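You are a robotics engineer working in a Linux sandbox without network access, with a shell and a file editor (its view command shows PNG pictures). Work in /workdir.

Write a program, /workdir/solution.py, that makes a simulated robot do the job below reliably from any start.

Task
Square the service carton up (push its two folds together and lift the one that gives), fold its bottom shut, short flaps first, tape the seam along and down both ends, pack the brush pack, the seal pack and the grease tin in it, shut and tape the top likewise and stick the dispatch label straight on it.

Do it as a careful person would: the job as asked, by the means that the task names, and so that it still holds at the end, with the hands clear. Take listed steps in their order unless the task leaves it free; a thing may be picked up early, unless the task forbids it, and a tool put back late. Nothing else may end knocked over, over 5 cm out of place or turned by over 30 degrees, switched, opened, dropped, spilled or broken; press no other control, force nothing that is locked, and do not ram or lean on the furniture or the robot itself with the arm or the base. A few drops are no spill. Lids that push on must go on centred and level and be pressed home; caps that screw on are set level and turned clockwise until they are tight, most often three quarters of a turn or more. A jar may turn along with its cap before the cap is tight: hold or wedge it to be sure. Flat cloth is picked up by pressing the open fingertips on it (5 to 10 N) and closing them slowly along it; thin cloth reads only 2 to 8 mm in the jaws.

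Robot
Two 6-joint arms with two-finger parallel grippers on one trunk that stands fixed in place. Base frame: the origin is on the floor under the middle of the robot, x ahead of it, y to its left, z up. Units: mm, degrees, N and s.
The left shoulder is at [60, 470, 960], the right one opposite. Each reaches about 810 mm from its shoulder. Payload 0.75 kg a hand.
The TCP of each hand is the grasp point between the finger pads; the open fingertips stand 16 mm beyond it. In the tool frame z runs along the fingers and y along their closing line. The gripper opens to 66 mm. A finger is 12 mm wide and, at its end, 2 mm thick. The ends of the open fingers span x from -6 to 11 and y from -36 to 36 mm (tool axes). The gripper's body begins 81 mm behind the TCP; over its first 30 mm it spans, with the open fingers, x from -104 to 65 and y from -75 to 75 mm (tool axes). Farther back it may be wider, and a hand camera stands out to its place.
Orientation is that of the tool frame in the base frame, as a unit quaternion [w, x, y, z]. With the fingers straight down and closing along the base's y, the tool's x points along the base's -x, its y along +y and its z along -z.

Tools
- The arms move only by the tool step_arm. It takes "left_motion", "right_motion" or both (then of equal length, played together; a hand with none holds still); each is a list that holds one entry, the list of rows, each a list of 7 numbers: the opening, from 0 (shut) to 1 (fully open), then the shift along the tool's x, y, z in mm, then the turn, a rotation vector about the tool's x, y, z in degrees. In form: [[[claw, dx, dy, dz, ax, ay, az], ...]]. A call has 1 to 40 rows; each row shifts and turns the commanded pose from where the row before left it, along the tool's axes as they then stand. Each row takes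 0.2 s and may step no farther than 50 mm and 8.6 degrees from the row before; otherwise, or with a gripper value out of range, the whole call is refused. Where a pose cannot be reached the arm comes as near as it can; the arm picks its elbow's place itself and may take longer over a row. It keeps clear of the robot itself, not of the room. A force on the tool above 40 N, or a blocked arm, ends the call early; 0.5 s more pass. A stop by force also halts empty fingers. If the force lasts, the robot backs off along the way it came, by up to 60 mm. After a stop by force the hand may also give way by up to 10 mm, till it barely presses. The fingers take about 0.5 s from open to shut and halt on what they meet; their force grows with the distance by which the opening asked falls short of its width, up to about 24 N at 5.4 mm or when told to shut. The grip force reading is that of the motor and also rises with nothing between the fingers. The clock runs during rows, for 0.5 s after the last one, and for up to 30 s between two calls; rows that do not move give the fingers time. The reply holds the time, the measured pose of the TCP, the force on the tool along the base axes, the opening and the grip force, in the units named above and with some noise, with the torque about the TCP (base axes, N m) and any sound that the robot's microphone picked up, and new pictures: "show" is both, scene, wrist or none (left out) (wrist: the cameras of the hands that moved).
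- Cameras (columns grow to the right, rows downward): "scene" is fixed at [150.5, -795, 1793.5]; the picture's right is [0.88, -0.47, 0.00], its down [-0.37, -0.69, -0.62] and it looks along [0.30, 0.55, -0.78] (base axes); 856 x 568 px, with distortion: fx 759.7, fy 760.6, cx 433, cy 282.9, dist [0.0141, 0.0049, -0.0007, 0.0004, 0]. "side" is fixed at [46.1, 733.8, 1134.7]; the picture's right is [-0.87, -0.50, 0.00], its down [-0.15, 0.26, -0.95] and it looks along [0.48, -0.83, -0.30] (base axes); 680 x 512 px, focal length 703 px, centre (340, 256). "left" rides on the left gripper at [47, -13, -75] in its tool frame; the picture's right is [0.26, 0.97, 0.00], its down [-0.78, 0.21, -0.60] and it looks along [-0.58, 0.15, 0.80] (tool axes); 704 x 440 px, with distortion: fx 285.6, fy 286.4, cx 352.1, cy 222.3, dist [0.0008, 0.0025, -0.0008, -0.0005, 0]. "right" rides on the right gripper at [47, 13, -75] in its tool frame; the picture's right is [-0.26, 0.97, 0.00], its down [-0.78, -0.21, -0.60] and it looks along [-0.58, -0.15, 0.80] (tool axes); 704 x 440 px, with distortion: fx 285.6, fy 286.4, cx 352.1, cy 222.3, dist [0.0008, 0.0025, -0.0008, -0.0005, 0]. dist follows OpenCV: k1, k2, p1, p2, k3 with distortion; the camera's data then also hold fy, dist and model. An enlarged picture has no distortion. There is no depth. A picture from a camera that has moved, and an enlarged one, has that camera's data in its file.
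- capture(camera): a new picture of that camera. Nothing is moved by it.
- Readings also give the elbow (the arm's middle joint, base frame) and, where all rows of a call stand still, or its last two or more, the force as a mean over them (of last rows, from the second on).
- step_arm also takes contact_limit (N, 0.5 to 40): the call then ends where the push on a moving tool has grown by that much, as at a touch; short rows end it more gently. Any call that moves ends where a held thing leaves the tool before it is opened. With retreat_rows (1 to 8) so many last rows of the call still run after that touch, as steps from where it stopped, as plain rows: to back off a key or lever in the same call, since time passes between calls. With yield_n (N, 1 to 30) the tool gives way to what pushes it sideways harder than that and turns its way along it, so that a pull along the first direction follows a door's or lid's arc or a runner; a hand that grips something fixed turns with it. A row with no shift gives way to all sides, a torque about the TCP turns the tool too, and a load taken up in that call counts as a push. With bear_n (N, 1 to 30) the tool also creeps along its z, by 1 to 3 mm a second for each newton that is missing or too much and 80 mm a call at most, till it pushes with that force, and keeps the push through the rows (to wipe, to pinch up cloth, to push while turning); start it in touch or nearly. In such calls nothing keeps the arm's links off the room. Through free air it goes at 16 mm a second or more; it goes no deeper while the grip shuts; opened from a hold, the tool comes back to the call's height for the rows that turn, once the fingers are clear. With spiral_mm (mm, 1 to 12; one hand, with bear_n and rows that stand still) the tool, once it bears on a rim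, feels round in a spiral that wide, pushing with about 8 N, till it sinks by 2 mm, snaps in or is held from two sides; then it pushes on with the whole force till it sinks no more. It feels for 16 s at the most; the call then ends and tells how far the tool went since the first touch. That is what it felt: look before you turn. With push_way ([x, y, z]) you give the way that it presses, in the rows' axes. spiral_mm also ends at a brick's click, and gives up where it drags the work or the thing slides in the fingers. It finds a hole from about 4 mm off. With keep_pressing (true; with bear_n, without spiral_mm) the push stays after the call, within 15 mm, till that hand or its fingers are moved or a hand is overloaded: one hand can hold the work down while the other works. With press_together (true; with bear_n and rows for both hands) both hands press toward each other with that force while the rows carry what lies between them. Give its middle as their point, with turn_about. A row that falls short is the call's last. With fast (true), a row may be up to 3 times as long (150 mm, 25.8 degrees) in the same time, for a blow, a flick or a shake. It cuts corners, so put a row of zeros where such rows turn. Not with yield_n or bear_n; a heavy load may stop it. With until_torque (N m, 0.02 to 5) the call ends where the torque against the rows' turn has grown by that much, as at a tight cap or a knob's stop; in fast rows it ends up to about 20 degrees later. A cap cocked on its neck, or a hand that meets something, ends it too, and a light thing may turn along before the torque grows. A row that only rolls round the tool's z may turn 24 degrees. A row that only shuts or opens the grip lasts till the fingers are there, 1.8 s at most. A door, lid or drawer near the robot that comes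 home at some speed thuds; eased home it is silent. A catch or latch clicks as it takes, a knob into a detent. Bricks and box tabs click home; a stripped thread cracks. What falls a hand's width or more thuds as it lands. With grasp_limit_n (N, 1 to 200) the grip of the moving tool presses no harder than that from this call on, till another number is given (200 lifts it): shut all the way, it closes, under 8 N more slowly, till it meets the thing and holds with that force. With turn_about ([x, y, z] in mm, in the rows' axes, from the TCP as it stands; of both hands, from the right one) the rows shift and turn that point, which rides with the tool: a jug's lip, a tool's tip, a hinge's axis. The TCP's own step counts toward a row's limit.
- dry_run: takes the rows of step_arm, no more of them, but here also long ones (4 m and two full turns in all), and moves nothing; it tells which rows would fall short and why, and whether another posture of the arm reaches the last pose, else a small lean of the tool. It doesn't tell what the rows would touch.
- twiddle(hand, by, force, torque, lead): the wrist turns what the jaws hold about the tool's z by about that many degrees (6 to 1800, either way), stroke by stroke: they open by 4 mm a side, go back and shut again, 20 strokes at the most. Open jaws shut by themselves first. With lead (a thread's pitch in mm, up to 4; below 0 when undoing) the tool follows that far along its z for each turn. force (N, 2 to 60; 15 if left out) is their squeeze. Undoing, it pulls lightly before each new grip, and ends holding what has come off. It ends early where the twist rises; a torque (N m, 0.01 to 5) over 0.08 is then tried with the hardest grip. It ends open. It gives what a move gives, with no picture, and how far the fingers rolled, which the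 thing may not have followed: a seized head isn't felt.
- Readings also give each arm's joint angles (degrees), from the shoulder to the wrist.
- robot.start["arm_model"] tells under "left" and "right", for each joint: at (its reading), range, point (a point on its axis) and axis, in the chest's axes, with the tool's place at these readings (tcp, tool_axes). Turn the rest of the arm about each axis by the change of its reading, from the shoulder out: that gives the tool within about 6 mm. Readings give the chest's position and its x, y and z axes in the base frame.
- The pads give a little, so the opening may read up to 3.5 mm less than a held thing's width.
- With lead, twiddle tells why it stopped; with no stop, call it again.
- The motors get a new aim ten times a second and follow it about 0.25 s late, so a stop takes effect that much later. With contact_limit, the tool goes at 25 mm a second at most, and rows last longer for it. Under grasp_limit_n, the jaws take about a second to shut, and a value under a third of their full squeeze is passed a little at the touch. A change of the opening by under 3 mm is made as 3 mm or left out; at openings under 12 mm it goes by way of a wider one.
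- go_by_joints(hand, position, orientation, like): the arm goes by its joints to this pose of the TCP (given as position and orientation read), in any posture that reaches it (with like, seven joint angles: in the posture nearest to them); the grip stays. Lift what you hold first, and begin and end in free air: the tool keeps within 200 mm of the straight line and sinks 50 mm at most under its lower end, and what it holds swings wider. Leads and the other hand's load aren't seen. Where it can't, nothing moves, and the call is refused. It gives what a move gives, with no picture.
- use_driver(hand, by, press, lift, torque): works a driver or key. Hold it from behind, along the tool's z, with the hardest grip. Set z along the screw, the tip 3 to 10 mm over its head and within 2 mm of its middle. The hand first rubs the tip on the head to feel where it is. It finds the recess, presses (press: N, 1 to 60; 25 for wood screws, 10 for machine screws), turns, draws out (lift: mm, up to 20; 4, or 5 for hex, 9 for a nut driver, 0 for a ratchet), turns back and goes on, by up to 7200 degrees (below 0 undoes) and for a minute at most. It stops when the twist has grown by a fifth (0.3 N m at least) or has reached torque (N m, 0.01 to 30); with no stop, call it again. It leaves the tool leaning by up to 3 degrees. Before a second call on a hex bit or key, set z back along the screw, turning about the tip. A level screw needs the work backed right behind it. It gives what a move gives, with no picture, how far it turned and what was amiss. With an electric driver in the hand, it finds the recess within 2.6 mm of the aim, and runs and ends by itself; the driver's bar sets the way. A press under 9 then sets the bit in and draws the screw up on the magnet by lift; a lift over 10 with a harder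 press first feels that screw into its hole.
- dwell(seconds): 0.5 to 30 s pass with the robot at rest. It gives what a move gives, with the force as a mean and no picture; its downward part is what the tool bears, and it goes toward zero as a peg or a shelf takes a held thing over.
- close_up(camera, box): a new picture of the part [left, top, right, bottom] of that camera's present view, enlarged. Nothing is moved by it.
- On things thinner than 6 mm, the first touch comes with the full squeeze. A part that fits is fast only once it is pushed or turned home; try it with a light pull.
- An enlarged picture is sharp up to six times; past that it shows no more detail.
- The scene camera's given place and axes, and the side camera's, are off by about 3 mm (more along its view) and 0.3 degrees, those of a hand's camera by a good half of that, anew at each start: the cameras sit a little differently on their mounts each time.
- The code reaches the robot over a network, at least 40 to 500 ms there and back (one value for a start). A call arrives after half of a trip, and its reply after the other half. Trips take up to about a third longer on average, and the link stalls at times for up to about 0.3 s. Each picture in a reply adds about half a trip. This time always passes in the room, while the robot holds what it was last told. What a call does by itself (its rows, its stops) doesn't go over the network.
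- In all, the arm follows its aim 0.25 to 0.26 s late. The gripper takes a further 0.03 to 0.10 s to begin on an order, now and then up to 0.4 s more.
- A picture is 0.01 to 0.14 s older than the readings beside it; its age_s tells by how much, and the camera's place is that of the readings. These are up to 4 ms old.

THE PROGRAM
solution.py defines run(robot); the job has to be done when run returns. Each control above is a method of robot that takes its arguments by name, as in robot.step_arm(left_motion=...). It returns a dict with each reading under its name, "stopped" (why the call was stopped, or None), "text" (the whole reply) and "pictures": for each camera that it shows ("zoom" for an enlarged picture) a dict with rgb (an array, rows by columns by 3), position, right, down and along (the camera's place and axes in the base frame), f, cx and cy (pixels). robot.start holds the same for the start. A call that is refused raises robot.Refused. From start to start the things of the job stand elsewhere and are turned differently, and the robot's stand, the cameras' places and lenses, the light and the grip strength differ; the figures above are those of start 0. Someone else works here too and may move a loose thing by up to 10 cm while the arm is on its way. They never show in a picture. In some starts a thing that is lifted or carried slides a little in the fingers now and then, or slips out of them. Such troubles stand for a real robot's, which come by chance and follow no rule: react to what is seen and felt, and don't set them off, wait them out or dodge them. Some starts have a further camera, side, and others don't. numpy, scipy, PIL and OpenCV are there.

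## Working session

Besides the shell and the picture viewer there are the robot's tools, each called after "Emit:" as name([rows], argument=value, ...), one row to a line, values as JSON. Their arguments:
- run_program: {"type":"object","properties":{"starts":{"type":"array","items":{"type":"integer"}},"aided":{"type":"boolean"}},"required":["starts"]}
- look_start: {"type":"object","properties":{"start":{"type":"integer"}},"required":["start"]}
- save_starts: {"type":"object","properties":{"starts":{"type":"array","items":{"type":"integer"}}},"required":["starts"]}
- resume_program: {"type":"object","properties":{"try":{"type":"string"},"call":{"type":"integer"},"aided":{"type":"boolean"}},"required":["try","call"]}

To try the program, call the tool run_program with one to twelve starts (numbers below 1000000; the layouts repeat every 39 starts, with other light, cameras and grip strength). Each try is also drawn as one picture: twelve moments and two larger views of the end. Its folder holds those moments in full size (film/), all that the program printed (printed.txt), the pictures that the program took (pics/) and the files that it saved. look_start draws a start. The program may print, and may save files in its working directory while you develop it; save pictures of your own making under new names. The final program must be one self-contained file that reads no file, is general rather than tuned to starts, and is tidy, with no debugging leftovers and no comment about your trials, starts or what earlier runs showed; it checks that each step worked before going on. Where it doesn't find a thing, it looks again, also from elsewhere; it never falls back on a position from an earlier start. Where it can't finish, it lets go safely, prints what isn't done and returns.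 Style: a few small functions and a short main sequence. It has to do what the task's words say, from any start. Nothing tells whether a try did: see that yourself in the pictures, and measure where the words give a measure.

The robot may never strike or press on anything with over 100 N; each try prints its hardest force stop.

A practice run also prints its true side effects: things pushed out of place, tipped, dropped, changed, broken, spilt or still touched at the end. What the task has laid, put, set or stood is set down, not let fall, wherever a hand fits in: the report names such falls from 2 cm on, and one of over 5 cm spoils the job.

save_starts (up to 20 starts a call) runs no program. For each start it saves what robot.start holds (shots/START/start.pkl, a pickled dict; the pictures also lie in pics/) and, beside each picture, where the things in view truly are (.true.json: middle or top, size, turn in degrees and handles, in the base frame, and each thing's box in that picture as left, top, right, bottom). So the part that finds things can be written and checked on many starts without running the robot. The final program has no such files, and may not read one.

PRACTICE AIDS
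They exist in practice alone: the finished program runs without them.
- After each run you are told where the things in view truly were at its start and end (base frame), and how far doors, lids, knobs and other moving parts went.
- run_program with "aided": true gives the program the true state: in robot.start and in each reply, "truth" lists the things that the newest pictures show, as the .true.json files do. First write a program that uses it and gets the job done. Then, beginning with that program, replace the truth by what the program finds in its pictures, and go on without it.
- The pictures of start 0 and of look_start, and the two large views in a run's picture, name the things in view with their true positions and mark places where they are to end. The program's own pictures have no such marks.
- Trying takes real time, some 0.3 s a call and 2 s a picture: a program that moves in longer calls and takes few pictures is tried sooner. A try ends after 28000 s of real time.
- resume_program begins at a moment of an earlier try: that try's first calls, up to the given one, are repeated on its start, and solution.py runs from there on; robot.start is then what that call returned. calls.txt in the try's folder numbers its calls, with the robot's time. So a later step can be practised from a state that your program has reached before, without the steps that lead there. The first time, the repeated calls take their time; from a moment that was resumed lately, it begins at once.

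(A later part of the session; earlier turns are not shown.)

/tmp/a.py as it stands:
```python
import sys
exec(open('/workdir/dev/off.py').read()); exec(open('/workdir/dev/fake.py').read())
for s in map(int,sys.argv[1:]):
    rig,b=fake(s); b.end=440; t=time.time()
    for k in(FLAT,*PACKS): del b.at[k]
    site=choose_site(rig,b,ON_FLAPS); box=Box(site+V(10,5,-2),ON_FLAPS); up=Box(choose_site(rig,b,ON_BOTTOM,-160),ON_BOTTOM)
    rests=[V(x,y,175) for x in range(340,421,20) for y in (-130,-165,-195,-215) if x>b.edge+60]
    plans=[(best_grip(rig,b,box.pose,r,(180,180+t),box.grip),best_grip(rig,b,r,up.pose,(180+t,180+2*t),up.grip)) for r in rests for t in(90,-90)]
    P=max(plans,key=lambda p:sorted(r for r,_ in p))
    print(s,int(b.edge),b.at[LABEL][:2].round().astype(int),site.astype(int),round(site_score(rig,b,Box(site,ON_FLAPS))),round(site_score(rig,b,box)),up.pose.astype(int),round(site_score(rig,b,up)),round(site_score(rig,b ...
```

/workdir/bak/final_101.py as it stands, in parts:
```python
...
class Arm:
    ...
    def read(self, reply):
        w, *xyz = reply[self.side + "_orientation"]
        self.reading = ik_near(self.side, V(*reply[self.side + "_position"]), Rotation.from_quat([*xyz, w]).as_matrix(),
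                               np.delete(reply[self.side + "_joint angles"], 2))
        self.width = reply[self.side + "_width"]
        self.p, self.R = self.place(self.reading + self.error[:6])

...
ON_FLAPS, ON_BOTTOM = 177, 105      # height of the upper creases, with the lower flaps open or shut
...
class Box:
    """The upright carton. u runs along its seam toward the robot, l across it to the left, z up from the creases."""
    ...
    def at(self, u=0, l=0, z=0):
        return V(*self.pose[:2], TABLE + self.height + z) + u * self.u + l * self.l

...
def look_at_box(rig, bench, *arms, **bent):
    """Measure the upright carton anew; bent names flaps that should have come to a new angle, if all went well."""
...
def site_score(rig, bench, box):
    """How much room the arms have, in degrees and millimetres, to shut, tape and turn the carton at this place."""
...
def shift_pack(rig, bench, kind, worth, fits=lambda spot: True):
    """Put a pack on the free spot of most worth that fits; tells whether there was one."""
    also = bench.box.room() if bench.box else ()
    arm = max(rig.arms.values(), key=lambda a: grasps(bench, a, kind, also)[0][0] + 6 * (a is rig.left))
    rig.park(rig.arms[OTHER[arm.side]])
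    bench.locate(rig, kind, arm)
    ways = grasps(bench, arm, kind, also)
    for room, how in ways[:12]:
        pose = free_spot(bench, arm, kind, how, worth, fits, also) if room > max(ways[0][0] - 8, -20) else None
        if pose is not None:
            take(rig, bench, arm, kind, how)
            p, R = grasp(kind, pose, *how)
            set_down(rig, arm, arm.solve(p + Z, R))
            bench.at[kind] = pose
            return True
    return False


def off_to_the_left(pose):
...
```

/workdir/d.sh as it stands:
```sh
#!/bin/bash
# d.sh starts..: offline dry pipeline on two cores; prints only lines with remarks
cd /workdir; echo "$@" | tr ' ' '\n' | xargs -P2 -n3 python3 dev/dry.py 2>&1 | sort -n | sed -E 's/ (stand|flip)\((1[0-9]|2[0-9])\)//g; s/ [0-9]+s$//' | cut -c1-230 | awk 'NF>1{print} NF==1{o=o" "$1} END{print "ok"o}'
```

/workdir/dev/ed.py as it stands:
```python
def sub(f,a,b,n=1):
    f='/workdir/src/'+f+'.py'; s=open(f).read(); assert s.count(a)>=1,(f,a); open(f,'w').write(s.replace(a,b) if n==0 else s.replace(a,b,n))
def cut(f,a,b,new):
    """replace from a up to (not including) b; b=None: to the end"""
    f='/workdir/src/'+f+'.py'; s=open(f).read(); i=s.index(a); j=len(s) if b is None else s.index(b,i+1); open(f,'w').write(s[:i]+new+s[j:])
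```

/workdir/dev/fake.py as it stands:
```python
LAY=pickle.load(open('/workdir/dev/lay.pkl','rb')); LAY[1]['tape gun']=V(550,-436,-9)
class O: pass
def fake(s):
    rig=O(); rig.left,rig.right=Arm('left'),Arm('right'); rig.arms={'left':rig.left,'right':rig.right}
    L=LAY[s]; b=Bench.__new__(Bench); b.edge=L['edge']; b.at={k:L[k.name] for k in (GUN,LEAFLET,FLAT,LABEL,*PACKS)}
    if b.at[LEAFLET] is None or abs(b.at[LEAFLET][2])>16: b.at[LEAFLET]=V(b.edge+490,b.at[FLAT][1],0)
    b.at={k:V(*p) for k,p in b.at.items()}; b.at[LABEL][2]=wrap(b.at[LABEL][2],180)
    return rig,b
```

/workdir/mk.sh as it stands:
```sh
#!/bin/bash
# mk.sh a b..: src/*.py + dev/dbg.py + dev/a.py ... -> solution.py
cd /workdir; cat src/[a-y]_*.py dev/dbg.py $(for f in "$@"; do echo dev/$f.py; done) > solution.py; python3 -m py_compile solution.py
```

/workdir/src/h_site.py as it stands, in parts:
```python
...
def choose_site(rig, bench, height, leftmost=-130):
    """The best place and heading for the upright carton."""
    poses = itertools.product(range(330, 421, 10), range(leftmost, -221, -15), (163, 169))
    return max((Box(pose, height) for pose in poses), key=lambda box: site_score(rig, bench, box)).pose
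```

```bash
cd /workdir && cat src/d_rig.py
```

```text
# ---------------------------------------------------------------- the robot

OTHER = {"left": "right", "right": "left"}
DOWN = tool(-Z, x=-X)
PARK = V(-75, -25, 115, 0, 80, 0)
HOVER = 1050        # a hand at this height passes over everything


class Arm:
    """What is known of one arm. Poses are true ones: its errors are taken out on the way to the robot."""

    def __init__(self, side):
        self.side, self.error, self.opening = side, np.zeros(9), 66
        self.lag, self.push = np.zeros(6), np.zeros(3)
        self.taken_at = None        # the joint angles with which it took what it holds

    def read(self, reply):
        w, *xyz = reply[self.side + "_orientation"]
        self.reading = ik_near(self.side, V(*reply[self.side + "_position"]), Rotation.from_quat([*xyz, w]).as_matrix(),
                               np.delete(reply[self.side + "_joint angles"], 2))
        self.width = reply[self.side + "_width"]
        self.p, self.R = self.place(self.reading + self.error[:6])

    def place(self, q):
        p, R = fk(self.side, q)
        return p + self.error[6:], R

    def solve(self, p, R, flip=None):
        """Joint angles for a pose; unless flip is given, in the wrist's plain posture if that has room."""
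        q = ik(self.side, p - self.error[6:], R, flip)
        if flip is None and (abs(q[3]) > 130 or abs(q[5]) > 167):
            return max(q, self.solve(p, R, True), key=lambda q: -np.abs(q[3::2]).max())
        return q

    def spare(self, p, R):
        """By how many millimetres the arm could stretch beyond this pose."""
        return 602.5 - norm(p - self.error[6:] - 200 * R[:, 2] - SHOULDER[self.side])

    def reaches(self, p, R, flip=None, margin=4):
        wrist = (p - 200 * R[:, 2] - SHOULDER[self.side])[:2]
        return ease(self.solve(p, R, flip)) > margin and norm(wrist) > 200

    def ease_along(self, poses, flip):
        """The least ease of the joints on the way through these poses."""
        joints = [self.solve(*poses[0][:2], flip)]
        for p, R, *_ in poses[1:]:
            joints.append(ik_near(self.side, p - self.error[6:], R, joints[-1]))
        return min(map(ease, joints)) if all(q[4] * joints[0][4] > 0 for q in joints) else -9

    def bring(self, q, goal, point=0 * Z):
        """Joint angles with the wrist's ones as in q that have a point of the hand at the goal, or as near as may be."""
        q = q.copy()
        for _ in range(6):
            axes, points, p, R = chain(self.side, q)
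            p = p + R @ point
            step = np.linalg.solve(np.cross(axes, p - points)[:3].T, goal - self.error[6:] - p)
            q[:3] += np.clip(np.degrees(step), -8, 8)
            q[2] = max(q[2], 24)
        return q

    def ascent(self, q, height):
        """Joint angles that take the hand up from q, unturned unless the wrist would get into trouble."""
        (p, R), joints = self.place(q), [q]
        while p[2] < height - 1:
            p, last = V(*p[:2], min(p[2] + 15, height)), joints[-1]
            while ik(self.side, p - self.error[6:], R)[2] < min(30, last[2]):
                p = p + 2 * unit((SHOULDER[self.side] - p + 200 * R[:, 2]) * V(1, 1, 0))
            q = ik_near(self.side, p - self.error[6:], R, last)
            if ease(q) < min(ease(last), 7) or np.abs(q - last).max() > 10 or q[4] * last[4] < 0:
                q = self.bring(last, p)
                R = self.place(q)[1]
            joints.append(q)
        return joints

    def anchor(self):
        """Take the place where the arm has got to as the one it was sent to."""
        self.q = self.reading + self.error[:6]
        self.sent = self.command()

    def command(self):
        """Pose to ask for, so that the soft, rubbing joints reach q and press with the push."""
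        axes, points, p, _ = chain(self.side, self.q)
        give = np.degrees(np.cross(axes, p - points) @ self.push / 1000 / STIFFNESS)
        return fk(self.side, self.q - self.error[:6] + self.lag + give)

    def row(self, p, R, push):
        short = max(0, -self.spare(p, R))
        q = ik_near(self.side, p - self.error[6:] + short * unit(SHOULDER[self.side] - p + 200 * R[:, 2]), R, self.q)
        if short > 25 or slack(q) < -6 or np.abs(q - self.q).max() > 40:
            raise Failed(f"the {self.side} arm cannot reach {p.round()}")
        self.lag = np.clip(self.lag + (q - self.q) * FRICTION / .12, -FRICTION, FRICTION)
        self.q, self.push = q, push
        (p0, R0), (p1, R1) = self.sent, self.command()
        shift, turn = R0.T @ (p1 - p0), rotvec(R0.T @ R1)
        shift, turn = shift * min(1, 49.5 / (norm(shift) + 1e-9)), turn * min(1, 8.5 / (norm(turn) + 1e-9))
        self.sent = p0 + R0 @ shift, R0 @ rot(turn)
        return [float(v) for v in (min(self.opening / 66, 1), *shift, *turn)]


class Rig:
    """The two arms and their cameras."""

    def __init__(self, robot):
        self.robot, self.heard = robot, ""
        self.errors = {"left": np.zeros(15), "right": np.zeros(15), "scene": np.zeros(6)}
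        self.arms = {side: Arm(side) for side in SHOULDER}
        self.left, self.right = self.arms["left"], self.arms["right"]
        self.scene = View("scene", robot.capture(camera="scene")["pictures"]["scene"])
        self.reply = robot.start
        self.set_errors(self.errors)

    def set_errors(self, errors):
        self.errors = errors
        self.scene.correct(errors)
        for side, arm in self.arms.items():
            arm.error = errors[side][6:]
            arm.read(self.reply)
            arm.anchor()

    def call(self, name, **arguments):
        try:
            self.reply = getattr(self.robot, name)(**arguments)
        except self.robot.Refused as refusal:
            raise Failed(f"a move was refused: {refusal}")
        self.heard += "".join(line for line in self.reply["text"].splitlines() if "heard" in line)
        for arm in self.arms.values():
            arm.read(self.reply)
        return self.reply["stopped"] or ("out of reach" if "out of reach" in self.reply["text"] else None)

    def move(self, speed=150, turn=40, touching=False, left=None, right=None, **options):
        """Go through goals (p, R, push in N, opening in mm; the last two may be left out), both hands in step.

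        Tells why it stopped early, if it did."""
        paths = {arm: path if isinstance(path, list) else [path]
                 for arm, path in ((self.left, left), (self.right, right)) if path is not None}
        rows = {arm: [] for arm in paths}
        for arm in paths:
            if not touching and not arm.push.any():
                arm.anchor()
        for goals in zip(*paths.values()):
            legs = []
            for arm, (p, R, *rest) in zip(paths, goals):
                p0, R0 = arm.place(arm.q)
                push, arm.opening = rest + [0 * Z, arm.opening][len(rest):]
                legs.append((arm, p0, p - p0, R0, rotvec(R0.T @ R), arm.push, push - arm.push))
            n = int(max(max(norm(dp) / min(speed / 5, 28), norm(dr) / min(turn / 5, 6), norm(df) / 4)
                        for _, _, dp, _, dr, _, df in legs)) + 1
            for k in np.arange(1, n + 1) / n:
                for arm, p0, dp, R0, dr, f0, df in legs:
                    rows[arm].append(arm.row(p0 + k * dp, R0 @ rot(k * dr), f0 + k * df))
        for i in range(0, len(rows[arm]), 40):
            stopped = self.call("step_arm", **{a.side + "_motion": [r[i:i + 40]] for a, r in rows.items()}, **options)
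            if stopped:
                for arm in paths:
                    arm.lag, arm.push = np.zeros(6), np.zeros(3)
                    arm.anchor()
                return stopped

    def go(self, *arguments, **options):
        """A move that has to run to its end."""
        stopped = self.move(*arguments, **options)
        if stopped:
            raise Failed(f"a move was stopped: {stopped}")

    def grip(self, arm, width, force=200):
        arm.opening = width
        self.call("step_arm", **{arm.side + "_motion": [[[width / 66, 0, 0, 0, 0, 0, 0]] * 5]}, grasp_limit_n=force)

    def release(self, arm, by):
        arm.taken_at = None
        self.grip(arm, min(66, arm.width + by))

    def trace(self, arm, joints, speed=150):
        self.go(speed, **{arm.side: [arm.place(q) for q in joints]})

    def follow(self, arm, joints, speed=250):
        """Go through joint angles; where the wrist passes its straight posture, it has to hop by its joints."""
        bent = [q for q in joints if abs(q[4]) > 7 or q is joints[-1]]
        before = [q for q in bent if q[4] * arm.q[4] > 0]
        if before:
            self.trace(arm, before, speed)
        if len(before) < len(bent):
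            q = bent[len(before)] - arm.error[:6]
            p, R = fk(arm.side, q)
            self.call("go_by_joints", hand=arm.side, position=p.tolist(), like=np.insert(q, 2, 0).tolist(),
                      orientation=np.roll(Rotation.from_matrix(R).as_quat(), 1).tolist())
            arm.lag = np.zeros(6)
            self.trace(arm, bent[len(before):], speed)

    def swing(self, arm, goal, speed=250):
        """Go to these joint angles by the shortest way, with the hand held up on the way."""
        start, climb, joints = arm.reading + arm.error[:6], arm.place(goal)[0][2] - arm.p[2], []
        for k in np.linspace(0, 1, int(np.abs(goal - start).max() / 3) + 2)[1:]:
            q = start + k * (goal - start)
            while arm.place(q)[0][2] < arm.p[2] + k * climb - 1:
                q[1] -= .2
            joints.append(q)
        self.follow(arm, joints, speed)

    def park(self, *arms):
        for arm in arms:
            if np.abs(arm.q - PARK).max() > 5:
                self.rise(arm)
                self.swing(arm, PARK)

    def rise(self, arm, height=HOVER, speed=150):
        if arm.p[2] < height - 10:
            self.trace(arm, arm.ascent(arm.reading + arm.error[:6], height)[1:], speed)

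    def hover(self, arm, p, R, flip=None, height=HOVER):
        """Take the hand up, over, and down to a pose in the open."""
        self.rise(arm, height)
        way = arm.ascent(arm.solve(p, R, flip), height)[::-1]
        self.swing(arm, way[0])
        self.trace(arm, way)
        if norm(arm.p - p) > 5:
            self.go(**{arm.side: (p, R)})

    def touch(self, arm, p, R, depth=14):
        """Go down through a pose till the hand meets something; tells how far above the pose that was."""
        self.go(**{arm.side: (p + 14 * Z, R)}, speed=80)
        for _ in range(4):      # the joints' friction may pass for a touch, so go on till the hand gets no farther
            before = arm.p[2]
            if not self.move(25, contact_limit=10, **{arm.side: (p - depth * Z, R)}):
                raise Failed(f"the {arm.side} hand touched nothing")
            if arm.p[2] > before - 2:
                break
        return arm.p[2] - p[2]

    def view(self, arm):
        """A picture from the hand's camera."""
        self.call("dwell", seconds=.5)
        picture = self.robot.capture(camera=arm.side)["pictures"][arm.side]
        return View(arm.side, picture, arm.reading).correct(self.errors)

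    def overview(self, centre=None, size=500):
        """A picture from the fixed camera, enlarged about a point if one is given."""
        if centre is None:
            return View("scene", self.robot.capture(camera="scene")["pictures"]["scene"]).correct(self.errors)
        frame = V(*self.scene.rgb.shape[1::-1])
        half = frame * min(.5, size * self.scene.K[0, 0] / norm(centre - self.scene.p) / frame[1] / 2)
        middle = np.clip(self.scene.project(centre), half, frame - half)
        box = [int(v) for v in (*(middle - half), *(middle + half))]
        return View("scene", self.robot.close_up(camera="scene", box=box)["pictures"]["zoom"]).correct(self.errors)


def eye(place, target, roll=0):
    """Hand pose that has its camera at that place, with the target in view beyond the fingers."""
    R = tool(target - place, x=-X) @ rot(Z * roll) @ rot(Y * 25)
    return place - R @ V(47, 0, -75), R
```

```bash
cd /workdir && grep -n "itertools.product(range(3" bak_0850/*.py bak/final_101.py; cat > /tmp/e.py <<'E'
exec(open('/workdir/dev/ed.py').read())
sub('h_site','''    poses = itertools.product(range(330, 421, 10), range(leftmost, -221, -15), (163, 169))
    return max((Box(pose, height) for pose in poses), key=lambda box: site_score(rig, bench, box)).pose
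''','''    headings = (163, 169) if height == ON_FLAPS else (163, 169, 174)
    boxes = [Box(pose, height) for pose in itertools.product(range(330, 421, 10), range(leftmost, -221, -15), headings)]
    return max(boxes, key=lambda box: site_score(rig, bench, box) - 3 * (box.heading > 170)).pose
''')
sub('i_packs','max(ways[0][0] - 8, -20)','max(ways[0][0] - 8, -35)')
sub('i_packs','''            bench.at[kind] = pose
            return True
''','''            bench.at[kind] = pose
            if bench.box and room < 0:      # the hand may have brushed the carton
                look_at_box(rig, bench, rig.left, rig.right)
            return True
''')
E
python3 /tmp/e.py && ./mk.sh main && (time python3 /tmp/a.py 19 6 2 ) 2>&1 | tail -8
```

```text
bak_0850/h_site.py:71:    poses = itertools.product(range(330, 421, 10), range(leftmost, -221, -15), (155, 162, 169))
bak/final_101.py:1003:    poses = itertools.product(range(330, 421, 10), range(leftmost, -221, -15), (155, 162, 169))
19 252 [436  -9] [ 360 -175  169] 22 19 [ 370 -205  174] 1 -8 rest [ 340 -165] 270 [(6, 50), (1, 50)] 2s
6 208 [443 -51] [ 350 -205  163] 11 8 [ 370 -190  169] -1 -1 rest [ 380 -195] 270 [(3, 25), (-1, 50)] 2s
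2 204 [506  -1] [ 350 -175  169] 23 21 [ 330 -160  174] 16 9 rest [ 400 -165] 90 [(6, -50), (13, 0)] 2s

real	0m6.204s
user	0m6.340s
sys	0m0.036s
```

```bash
cd /workdir && cat src/k_tape.py src/n_label.py
```

```text
# ---------------------------------------------------------------- taping

def gun_grasp(arm, pose):
    """Joint angles that take the lying tape gun by its handle, from behind."""
    G = rot(Z * pose[2])
    ways = [arm.solve(V(*pose[:2], TABLE + 29) + G @ (GRIP - 2 * X), G @ rot(Y * -tilt) @ DOWN) for tilt in (35, 31, 27, 23)]
    return max(ways, key=lambda q: min(ease(q), 3))


def take_gun(rig, bench):
    """Pick the tape gun up in a light grip, so that it sinks till its handle bears on the hand, then grip it hard."""
    right, pose = rig.right, bench.locate(rig, GUN, rig.right)
    way = right.ascent(gun_grasp(right, pose), TABLE + 100)[::-1]
    right.opening = 50
    rig.hover(right, *right.place(way[0]), way[0][4] < 0)
    bench.confirm(rig, GUN, right)
    rig.trace(right, way, 50)
    rig.grip(right, 0, 13)
    if abs(right.width - 22) > 4:
        raise Failed("the tape gun is not in the hand")
    if not bench.gun_in_use and norm((pose - bench.gun_home)[:2]) > 25:
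        bench.gun_home = pose
    right.taken_at, bench.gun_in_use = gun_grasp(right, bench.gun_home), True
    rig.trace(right, way[::-1], 60)
    rig.grip(right, 0)
    rig.rise(right)


GUN_EDGES = np.concatenate([level(ring(55, 35.5, 7.5), 24), level(ring(55, 35.5, 7.5), -24), level(ring(38, 35.5, 7.5), 24),
                            [[V(85.3, 30.7, z), V(130.6, -55.6, z)] for z in (24, -24)],
                            level(ring(12, *ROLLER[:2]), 25), [[ROLLER + V(12, 0, z) for z in (24, -24)]]])

GUN_FACES = np.concatenate([solid(oblong(76, 76), -23, 23) @ rot(Z * a) + V(35.5, 7.5, 0) for a in (0, 45)]
                           + [[sheet(V(85.3, 30.7, -23), V(45.3, -86.3, 0), 46 * Z)]])


class Pass:
    """One pass of the tape gun over the carton. The tape is heard to rip off the roll as it is laid, and to snap."""

    def __init__(self, rig, box, side):
        self.rig, self.box, self.side, self.hold, self.grip = rig, box, side, HOLD, GRIP

    def pose(self, s, z, lean, force=0, l=0):
        """Pressing on the carton makes the roller drift to the right, which is allowed for."""
        p, R = gun_pose(self.box, s, z, lean, self.hold, self.grip)
        return p + (l + self.side + force / 3) * self.box.l, R, -force * Z

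    def roll(self, speed, *goals, touching=True):
        """Take the gun through these poses; tells whether tape was laid on the way."""
        before = len(self.rig.heard)
        self.rig.go(speed, 25, touching, right=[self.pose(*goal) for goal in goals])
        return "rip" in self.rig.heard[before:]

    def aimed(self, view, turn):
        """The view without the robot, and with its camera's place and aim set by the carton."""
        def carton(x):
            return [(P - view.p) @ rot(x[:3]).T + view.p + x[3:] for P in self.box.model(self.box.state())]

        view = without_robot(view)
        x, share = fit_edges([view], carton, [0] * 6, (turn, turn, turn, 4, 4, 3))
        if share > .6:
            view.p, view.R = view.p - rot(-x[:3]) @ x[3:], rot(-x[:3]) @ view.R
        return view

    def sight(self):
        """Measure how the gun sits in the jaws, from the left hand and from the fixed camera."""
        def seat(x):
            return rot(x[3:]) @ self.hold, self.grip - x[:3]

        def gun(x):
            hold, grip = seat(x)
            return [rig.right.p + (P - grip) @ hold @ rig.right.R.T for P in (GUN_EDGES, GUN_FACES)]

        rig = self.rig
        views = self.aimed(rig.view(rig.left), .5), self.aimed(rig.overview(self.box.at(-60, 0, 50), 420), .01)
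        fits = [fit_edges(views, gun, (slid, 0, 0, 0, 0, 0), (6, 3, 3, 1.5, 3, 2.5)) for slid in (0, -14, 14)]
        x, share = max(fits, key=lambda fit: fit[1] - abs(fit[0][0]) / 700)
        if share > .65:
            self.hold, self.grip = seat(x)

    def far_end(self):
        """Dab the tape on. A steady push would only twist the gun in the jaws, which even the dab does a little."""
        right = self.rig.right
        self.rig.swing(right, right.solve(*self.pose(-95, 50, 0, 0, -170)[:2], False), 120)
        self.roll(100, (-95, 45, 0, 0, -25), touching=False)
        self.sight()
        self.roll(80, (-100, 40, 0), (-136, 26, 0), (-143, 0, -2), touching=False)
        for depth in (36, 43, 50, 57):
            self.roll(40, (-145, -14, -2), touching=False)
            laid = self.roll(140, (depth - 123, -14, -2)) | self.roll(60, (-130, -12, -2))
            if laid:
                break
        self.roll(50, (-131, 34, -1), (-104, 42, -3), touching=False)
        return laid

    def along(self):
        """Roll along the seam; halfway, the left hand makes way."""
        rig, box = self.rig, self.box
        self.sight()
        self.roll(30, (-101, 19, -3), touching=False)
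        laid = [self.roll(30, (-100, 13, -3), (-97, 13, -3, 18), (-32, 13, -3, 18))]
        rig.go(80, left=[holding(box), holding(box, z=30), aside(box, z=30), aside(box, z=12)])
        rig.go(40, left=aside(box, z=4))
        rig.go(40, left=aside(box, 18))
        laid += [self.roll(35, (32, 13, -3, 17)), self.roll(35, (97, 13, -3, 13))]
        self.roll(40, (106, 44, 0))
        return all(laid)

    def near_end(self):
        """Roll down the near wall; if no tape takes, the roller is short of the wall or beside the seam's line."""
        lean, side = near_lean(self.box), self.side
        self.rig.follow(self.rig.right, gun_turn(self.rig.right, self.box, 41, self.hold, self.grip), 200)
        self.roll(60, (140, 34, lean - 8), (142, 0, lean), touching=False)
        for self.side, s in ((side, 111), (side, 101), (side - 13, 105), (side + 13, 105)):
            self.roll(30, (136, -10, lean), touching=False)
            if self.roll(60, (s, -10, lean)) | self.roll(30, (s - 2, -36, lean)):
                return True
            self.roll(60, (136, -36, lean))
        return False

    def cut(self):
        """Tip the gun till its blade meets the tape, and take it away."""
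        self.roll(60, (108, -38, 58), (107, -38, 50), (105, -38, 43))
        self.roll(60, (150, -32, 44), (150, 44, 50))
        self.rig.follow(self.rig.right, gun_turn(self.rig.right, self.box, 41, self.hold, self.grip)[::-1], 200)
        self.roll(100, (100, 90, 0), touching=False)


def lay_tape(rig, box, side):
    """Roll the tape up the far end, along the seam and down the near end; tells whether it lies there in one piece."""
    rig.heard, one = "", Pass(rig, box, side)
    whole = one.far_end() & one.along() & one.near_end() and "snap" not in rig.heard
    one.cut()
    rig.go(80, left=[aside(box), aside(box, z=50)])
    return whole


def return_gun(rig, bench):
    """Put the tape gun back; if it has slipped from the hand and lies elsewhere, pick it up again first."""
    if rig.right.taken_at is None:
        off = bench.locate(rig, GUN, rig.right) - bench.gun_home
        if norm(off[:2]) > 30 or abs(wrap(off[2])) > 15:
            take_gun(rig, bench)
    if rig.right.taken_at is not None:
        put_back(rig, rig.right)
    bench.at[GUN], bench.gun_in_use = bench.gun_home, False


def tape_seam(rig, bench):
    """Tape the long flaps shut. The tape takes only near the seam, so a further pass runs a little to one side."""
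    for side in (0, 6, -6):
        recentre(rig, bench)
        press_longs(rig, bench.box)
        take_gun(rig, bench)
        whole = lay_tape(rig, bench.box.bent(left=90, right=90), side)
        try:
            attempt(rig, bench, return_gun)
        except Failed as trouble:
            print(f"Not done: putting the tape gun back, as {trouble}.")
            let_go(rig)
        if look_at_box(rig, bench, rig.left, rig.right, left=90, right=90).taped() and whole:
            return
    raise Failed("the tape does not take all along the seam")


# ---------------------------------------------------------------- the label

LAYING = (12, 55, 15), (4, 30, 22), (0, 10, 33)       # back, up and pitch of the hand as it lays the label on


def label_pose(edge, heading, pitch, skew):
    """The left hand with the middle of the label's near edge between its fingertips."""
    M = rot(az(heading + 90) * pitch)
    return tip(edge + 10 * az(heading), tool(M @ az(heading + skew), y=-M @ Z))


def over_box(box, back, up, pitch, skew):
    return label_pose(box.at(64 + back, 28, 2 + up), box.heading - 180, pitch, skew)


def take_label(rig, bench):
    """Pinch the end that overhangs the feeder and peel the label off; tells how skew the hand is to it."""
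    def pose(back, up, skew):
        return label_pose(V(*at[:2], TABLE + 75 + up) - (57 + back) * az(at[2]), at[2], 15, skew)

    def room(skew):
        poses = [pose(40, 0, skew), pose(0, 0, skew), pose(30, 130, skew)] + [over_box(box, *goal, skew) for goal in LAYING]
        hands = [hand_points(*p, 33) for p in poses]
        return min(*(ease(left.solve(*p, True)) for p in poses), bench.gap(np.concatenate(hands), ()),
                   distance(np.concatenate(hands[:2]), *box.room()[0]) + 30)

    left, box, at = rig.left, bench.box, bench.locate(rig, LABEL, rig.left)
    skew = max((-25, -10, -40, 5, -50), key=lambda skew: min(room(skew), 20))
    left.opening = 33
    rig.hover(left, *pose(40, 30, skew), True)
    bench.confirm(rig, LABEL, left)
    rig.go(50, left=[pose(35, 0, skew), pose(15, 0, skew)])
    rig.go(25, left=pose(0, 0, skew))
    rig.grip(left, 0, 8)
    rig.go(35, left=[pose(10, 25, skew), pose(30, 140, skew)])
    return skew


def thumb(box, u, z, force=0):
    """The right hand on the label, leaning away from the left one."""
    return *tip(box.at(u, 28, 2 + z), tool(aim(box.heading - 45, 22), x=-box.u)), -force * Z


def lay_label(rig, box, skew):
    """Lay the label on the left flap. Its glue holds on to the finger under it, so the right hand pins it meanwhile."""
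    rig.hover(rig.left, *over_box(box, 12, 100, 15, skew), True, TABLE + 210)
    rig.go(40, left=[over_box(box, *goal, skew) for goal in LAYING])
    rig.right.opening = 0
    rig.hover(rig.right, *thumb(box, 15, 30)[:2])
    rig.go(30, right=[thumb(box, 15, 0), thumb(box, 15, 0, 12)])
    rig.grip(rig.left, 8)
    rig.move(20, left=[over_box(box, back, up, 33, skew) for back, up in ((5, 12), (20, 14), (40, 26))])
    rig.park(rig.left)
    rig.go(40, right=[thumb(box, 15, 0), thumb(box, 15, 30)])


def press_label(rig, box):
    for u in (38, 56, -12, -40):
        rig.go(40, right=[thumb(box, u, 25), thumb(box, u, 0), thumb(box, u, 0, 10)])
        rig.go(40, right=[thumb(box, u, 0), thumb(box, u, 25)])


def stuck_label(box):
    return STUCK.find(box.views, box.pose[:2] - 60, box.pose[:2] + 60)


def stick_label(rig, bench):
    if stuck_label(bench.box) is None:
        rig.park(rig.right)
        lay_label(rig, bench.box, take_label(rig, bench))
    else:
        rig.park(rig.left)
        rig.right.opening = 0
        rig.hover(rig.right, *thumb(bench.box, 15, 30)[:2])
    press_label(rig, bench.box)
    box = look_at_box(rig, bench, rig.left, rig.right)
    pose = stuck_label(box)
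    if pose is None:
        raise Failed("the label is not on the carton")
    if abs(wrap(pose[2] - box.heading, 180)) > 10:
        print("The label is on the carton, but not straight.")
```

```bash
cd /workdir && time ./d.sh 0 2 5 6 19 23 33 13 28 15 24 9; cat src/[a-z]_*.py > solution.py; python3 -m py_compile solution.py; python3 -m pyflakes solution.py 2>/dev/null | head
```

```text
0: stand(2)
2: square(gap-8rpush_folds)
5: square(gap-0rpush_folds) stand(0)
6: square(gap-3rpush_folds) stand(-3) flip(-1)
13: square(gap-4rpush_folds) stand(-2)
15: stand(-2)
19: square(gap-4rpush_folds) flip(gap-1lcarry 1)
23: flip(slack-2lcarryJ2 6) seal(j5=2rput_in)
24: flip(gap-2lcarry 14)
28: square(gap2ltake) stand(-2)
33: square(gap-4rpush_folds) stand(2) flip(8)
ok 9:
real	2m28.979s
user	4m13.537s
sys	0m0.245s
```

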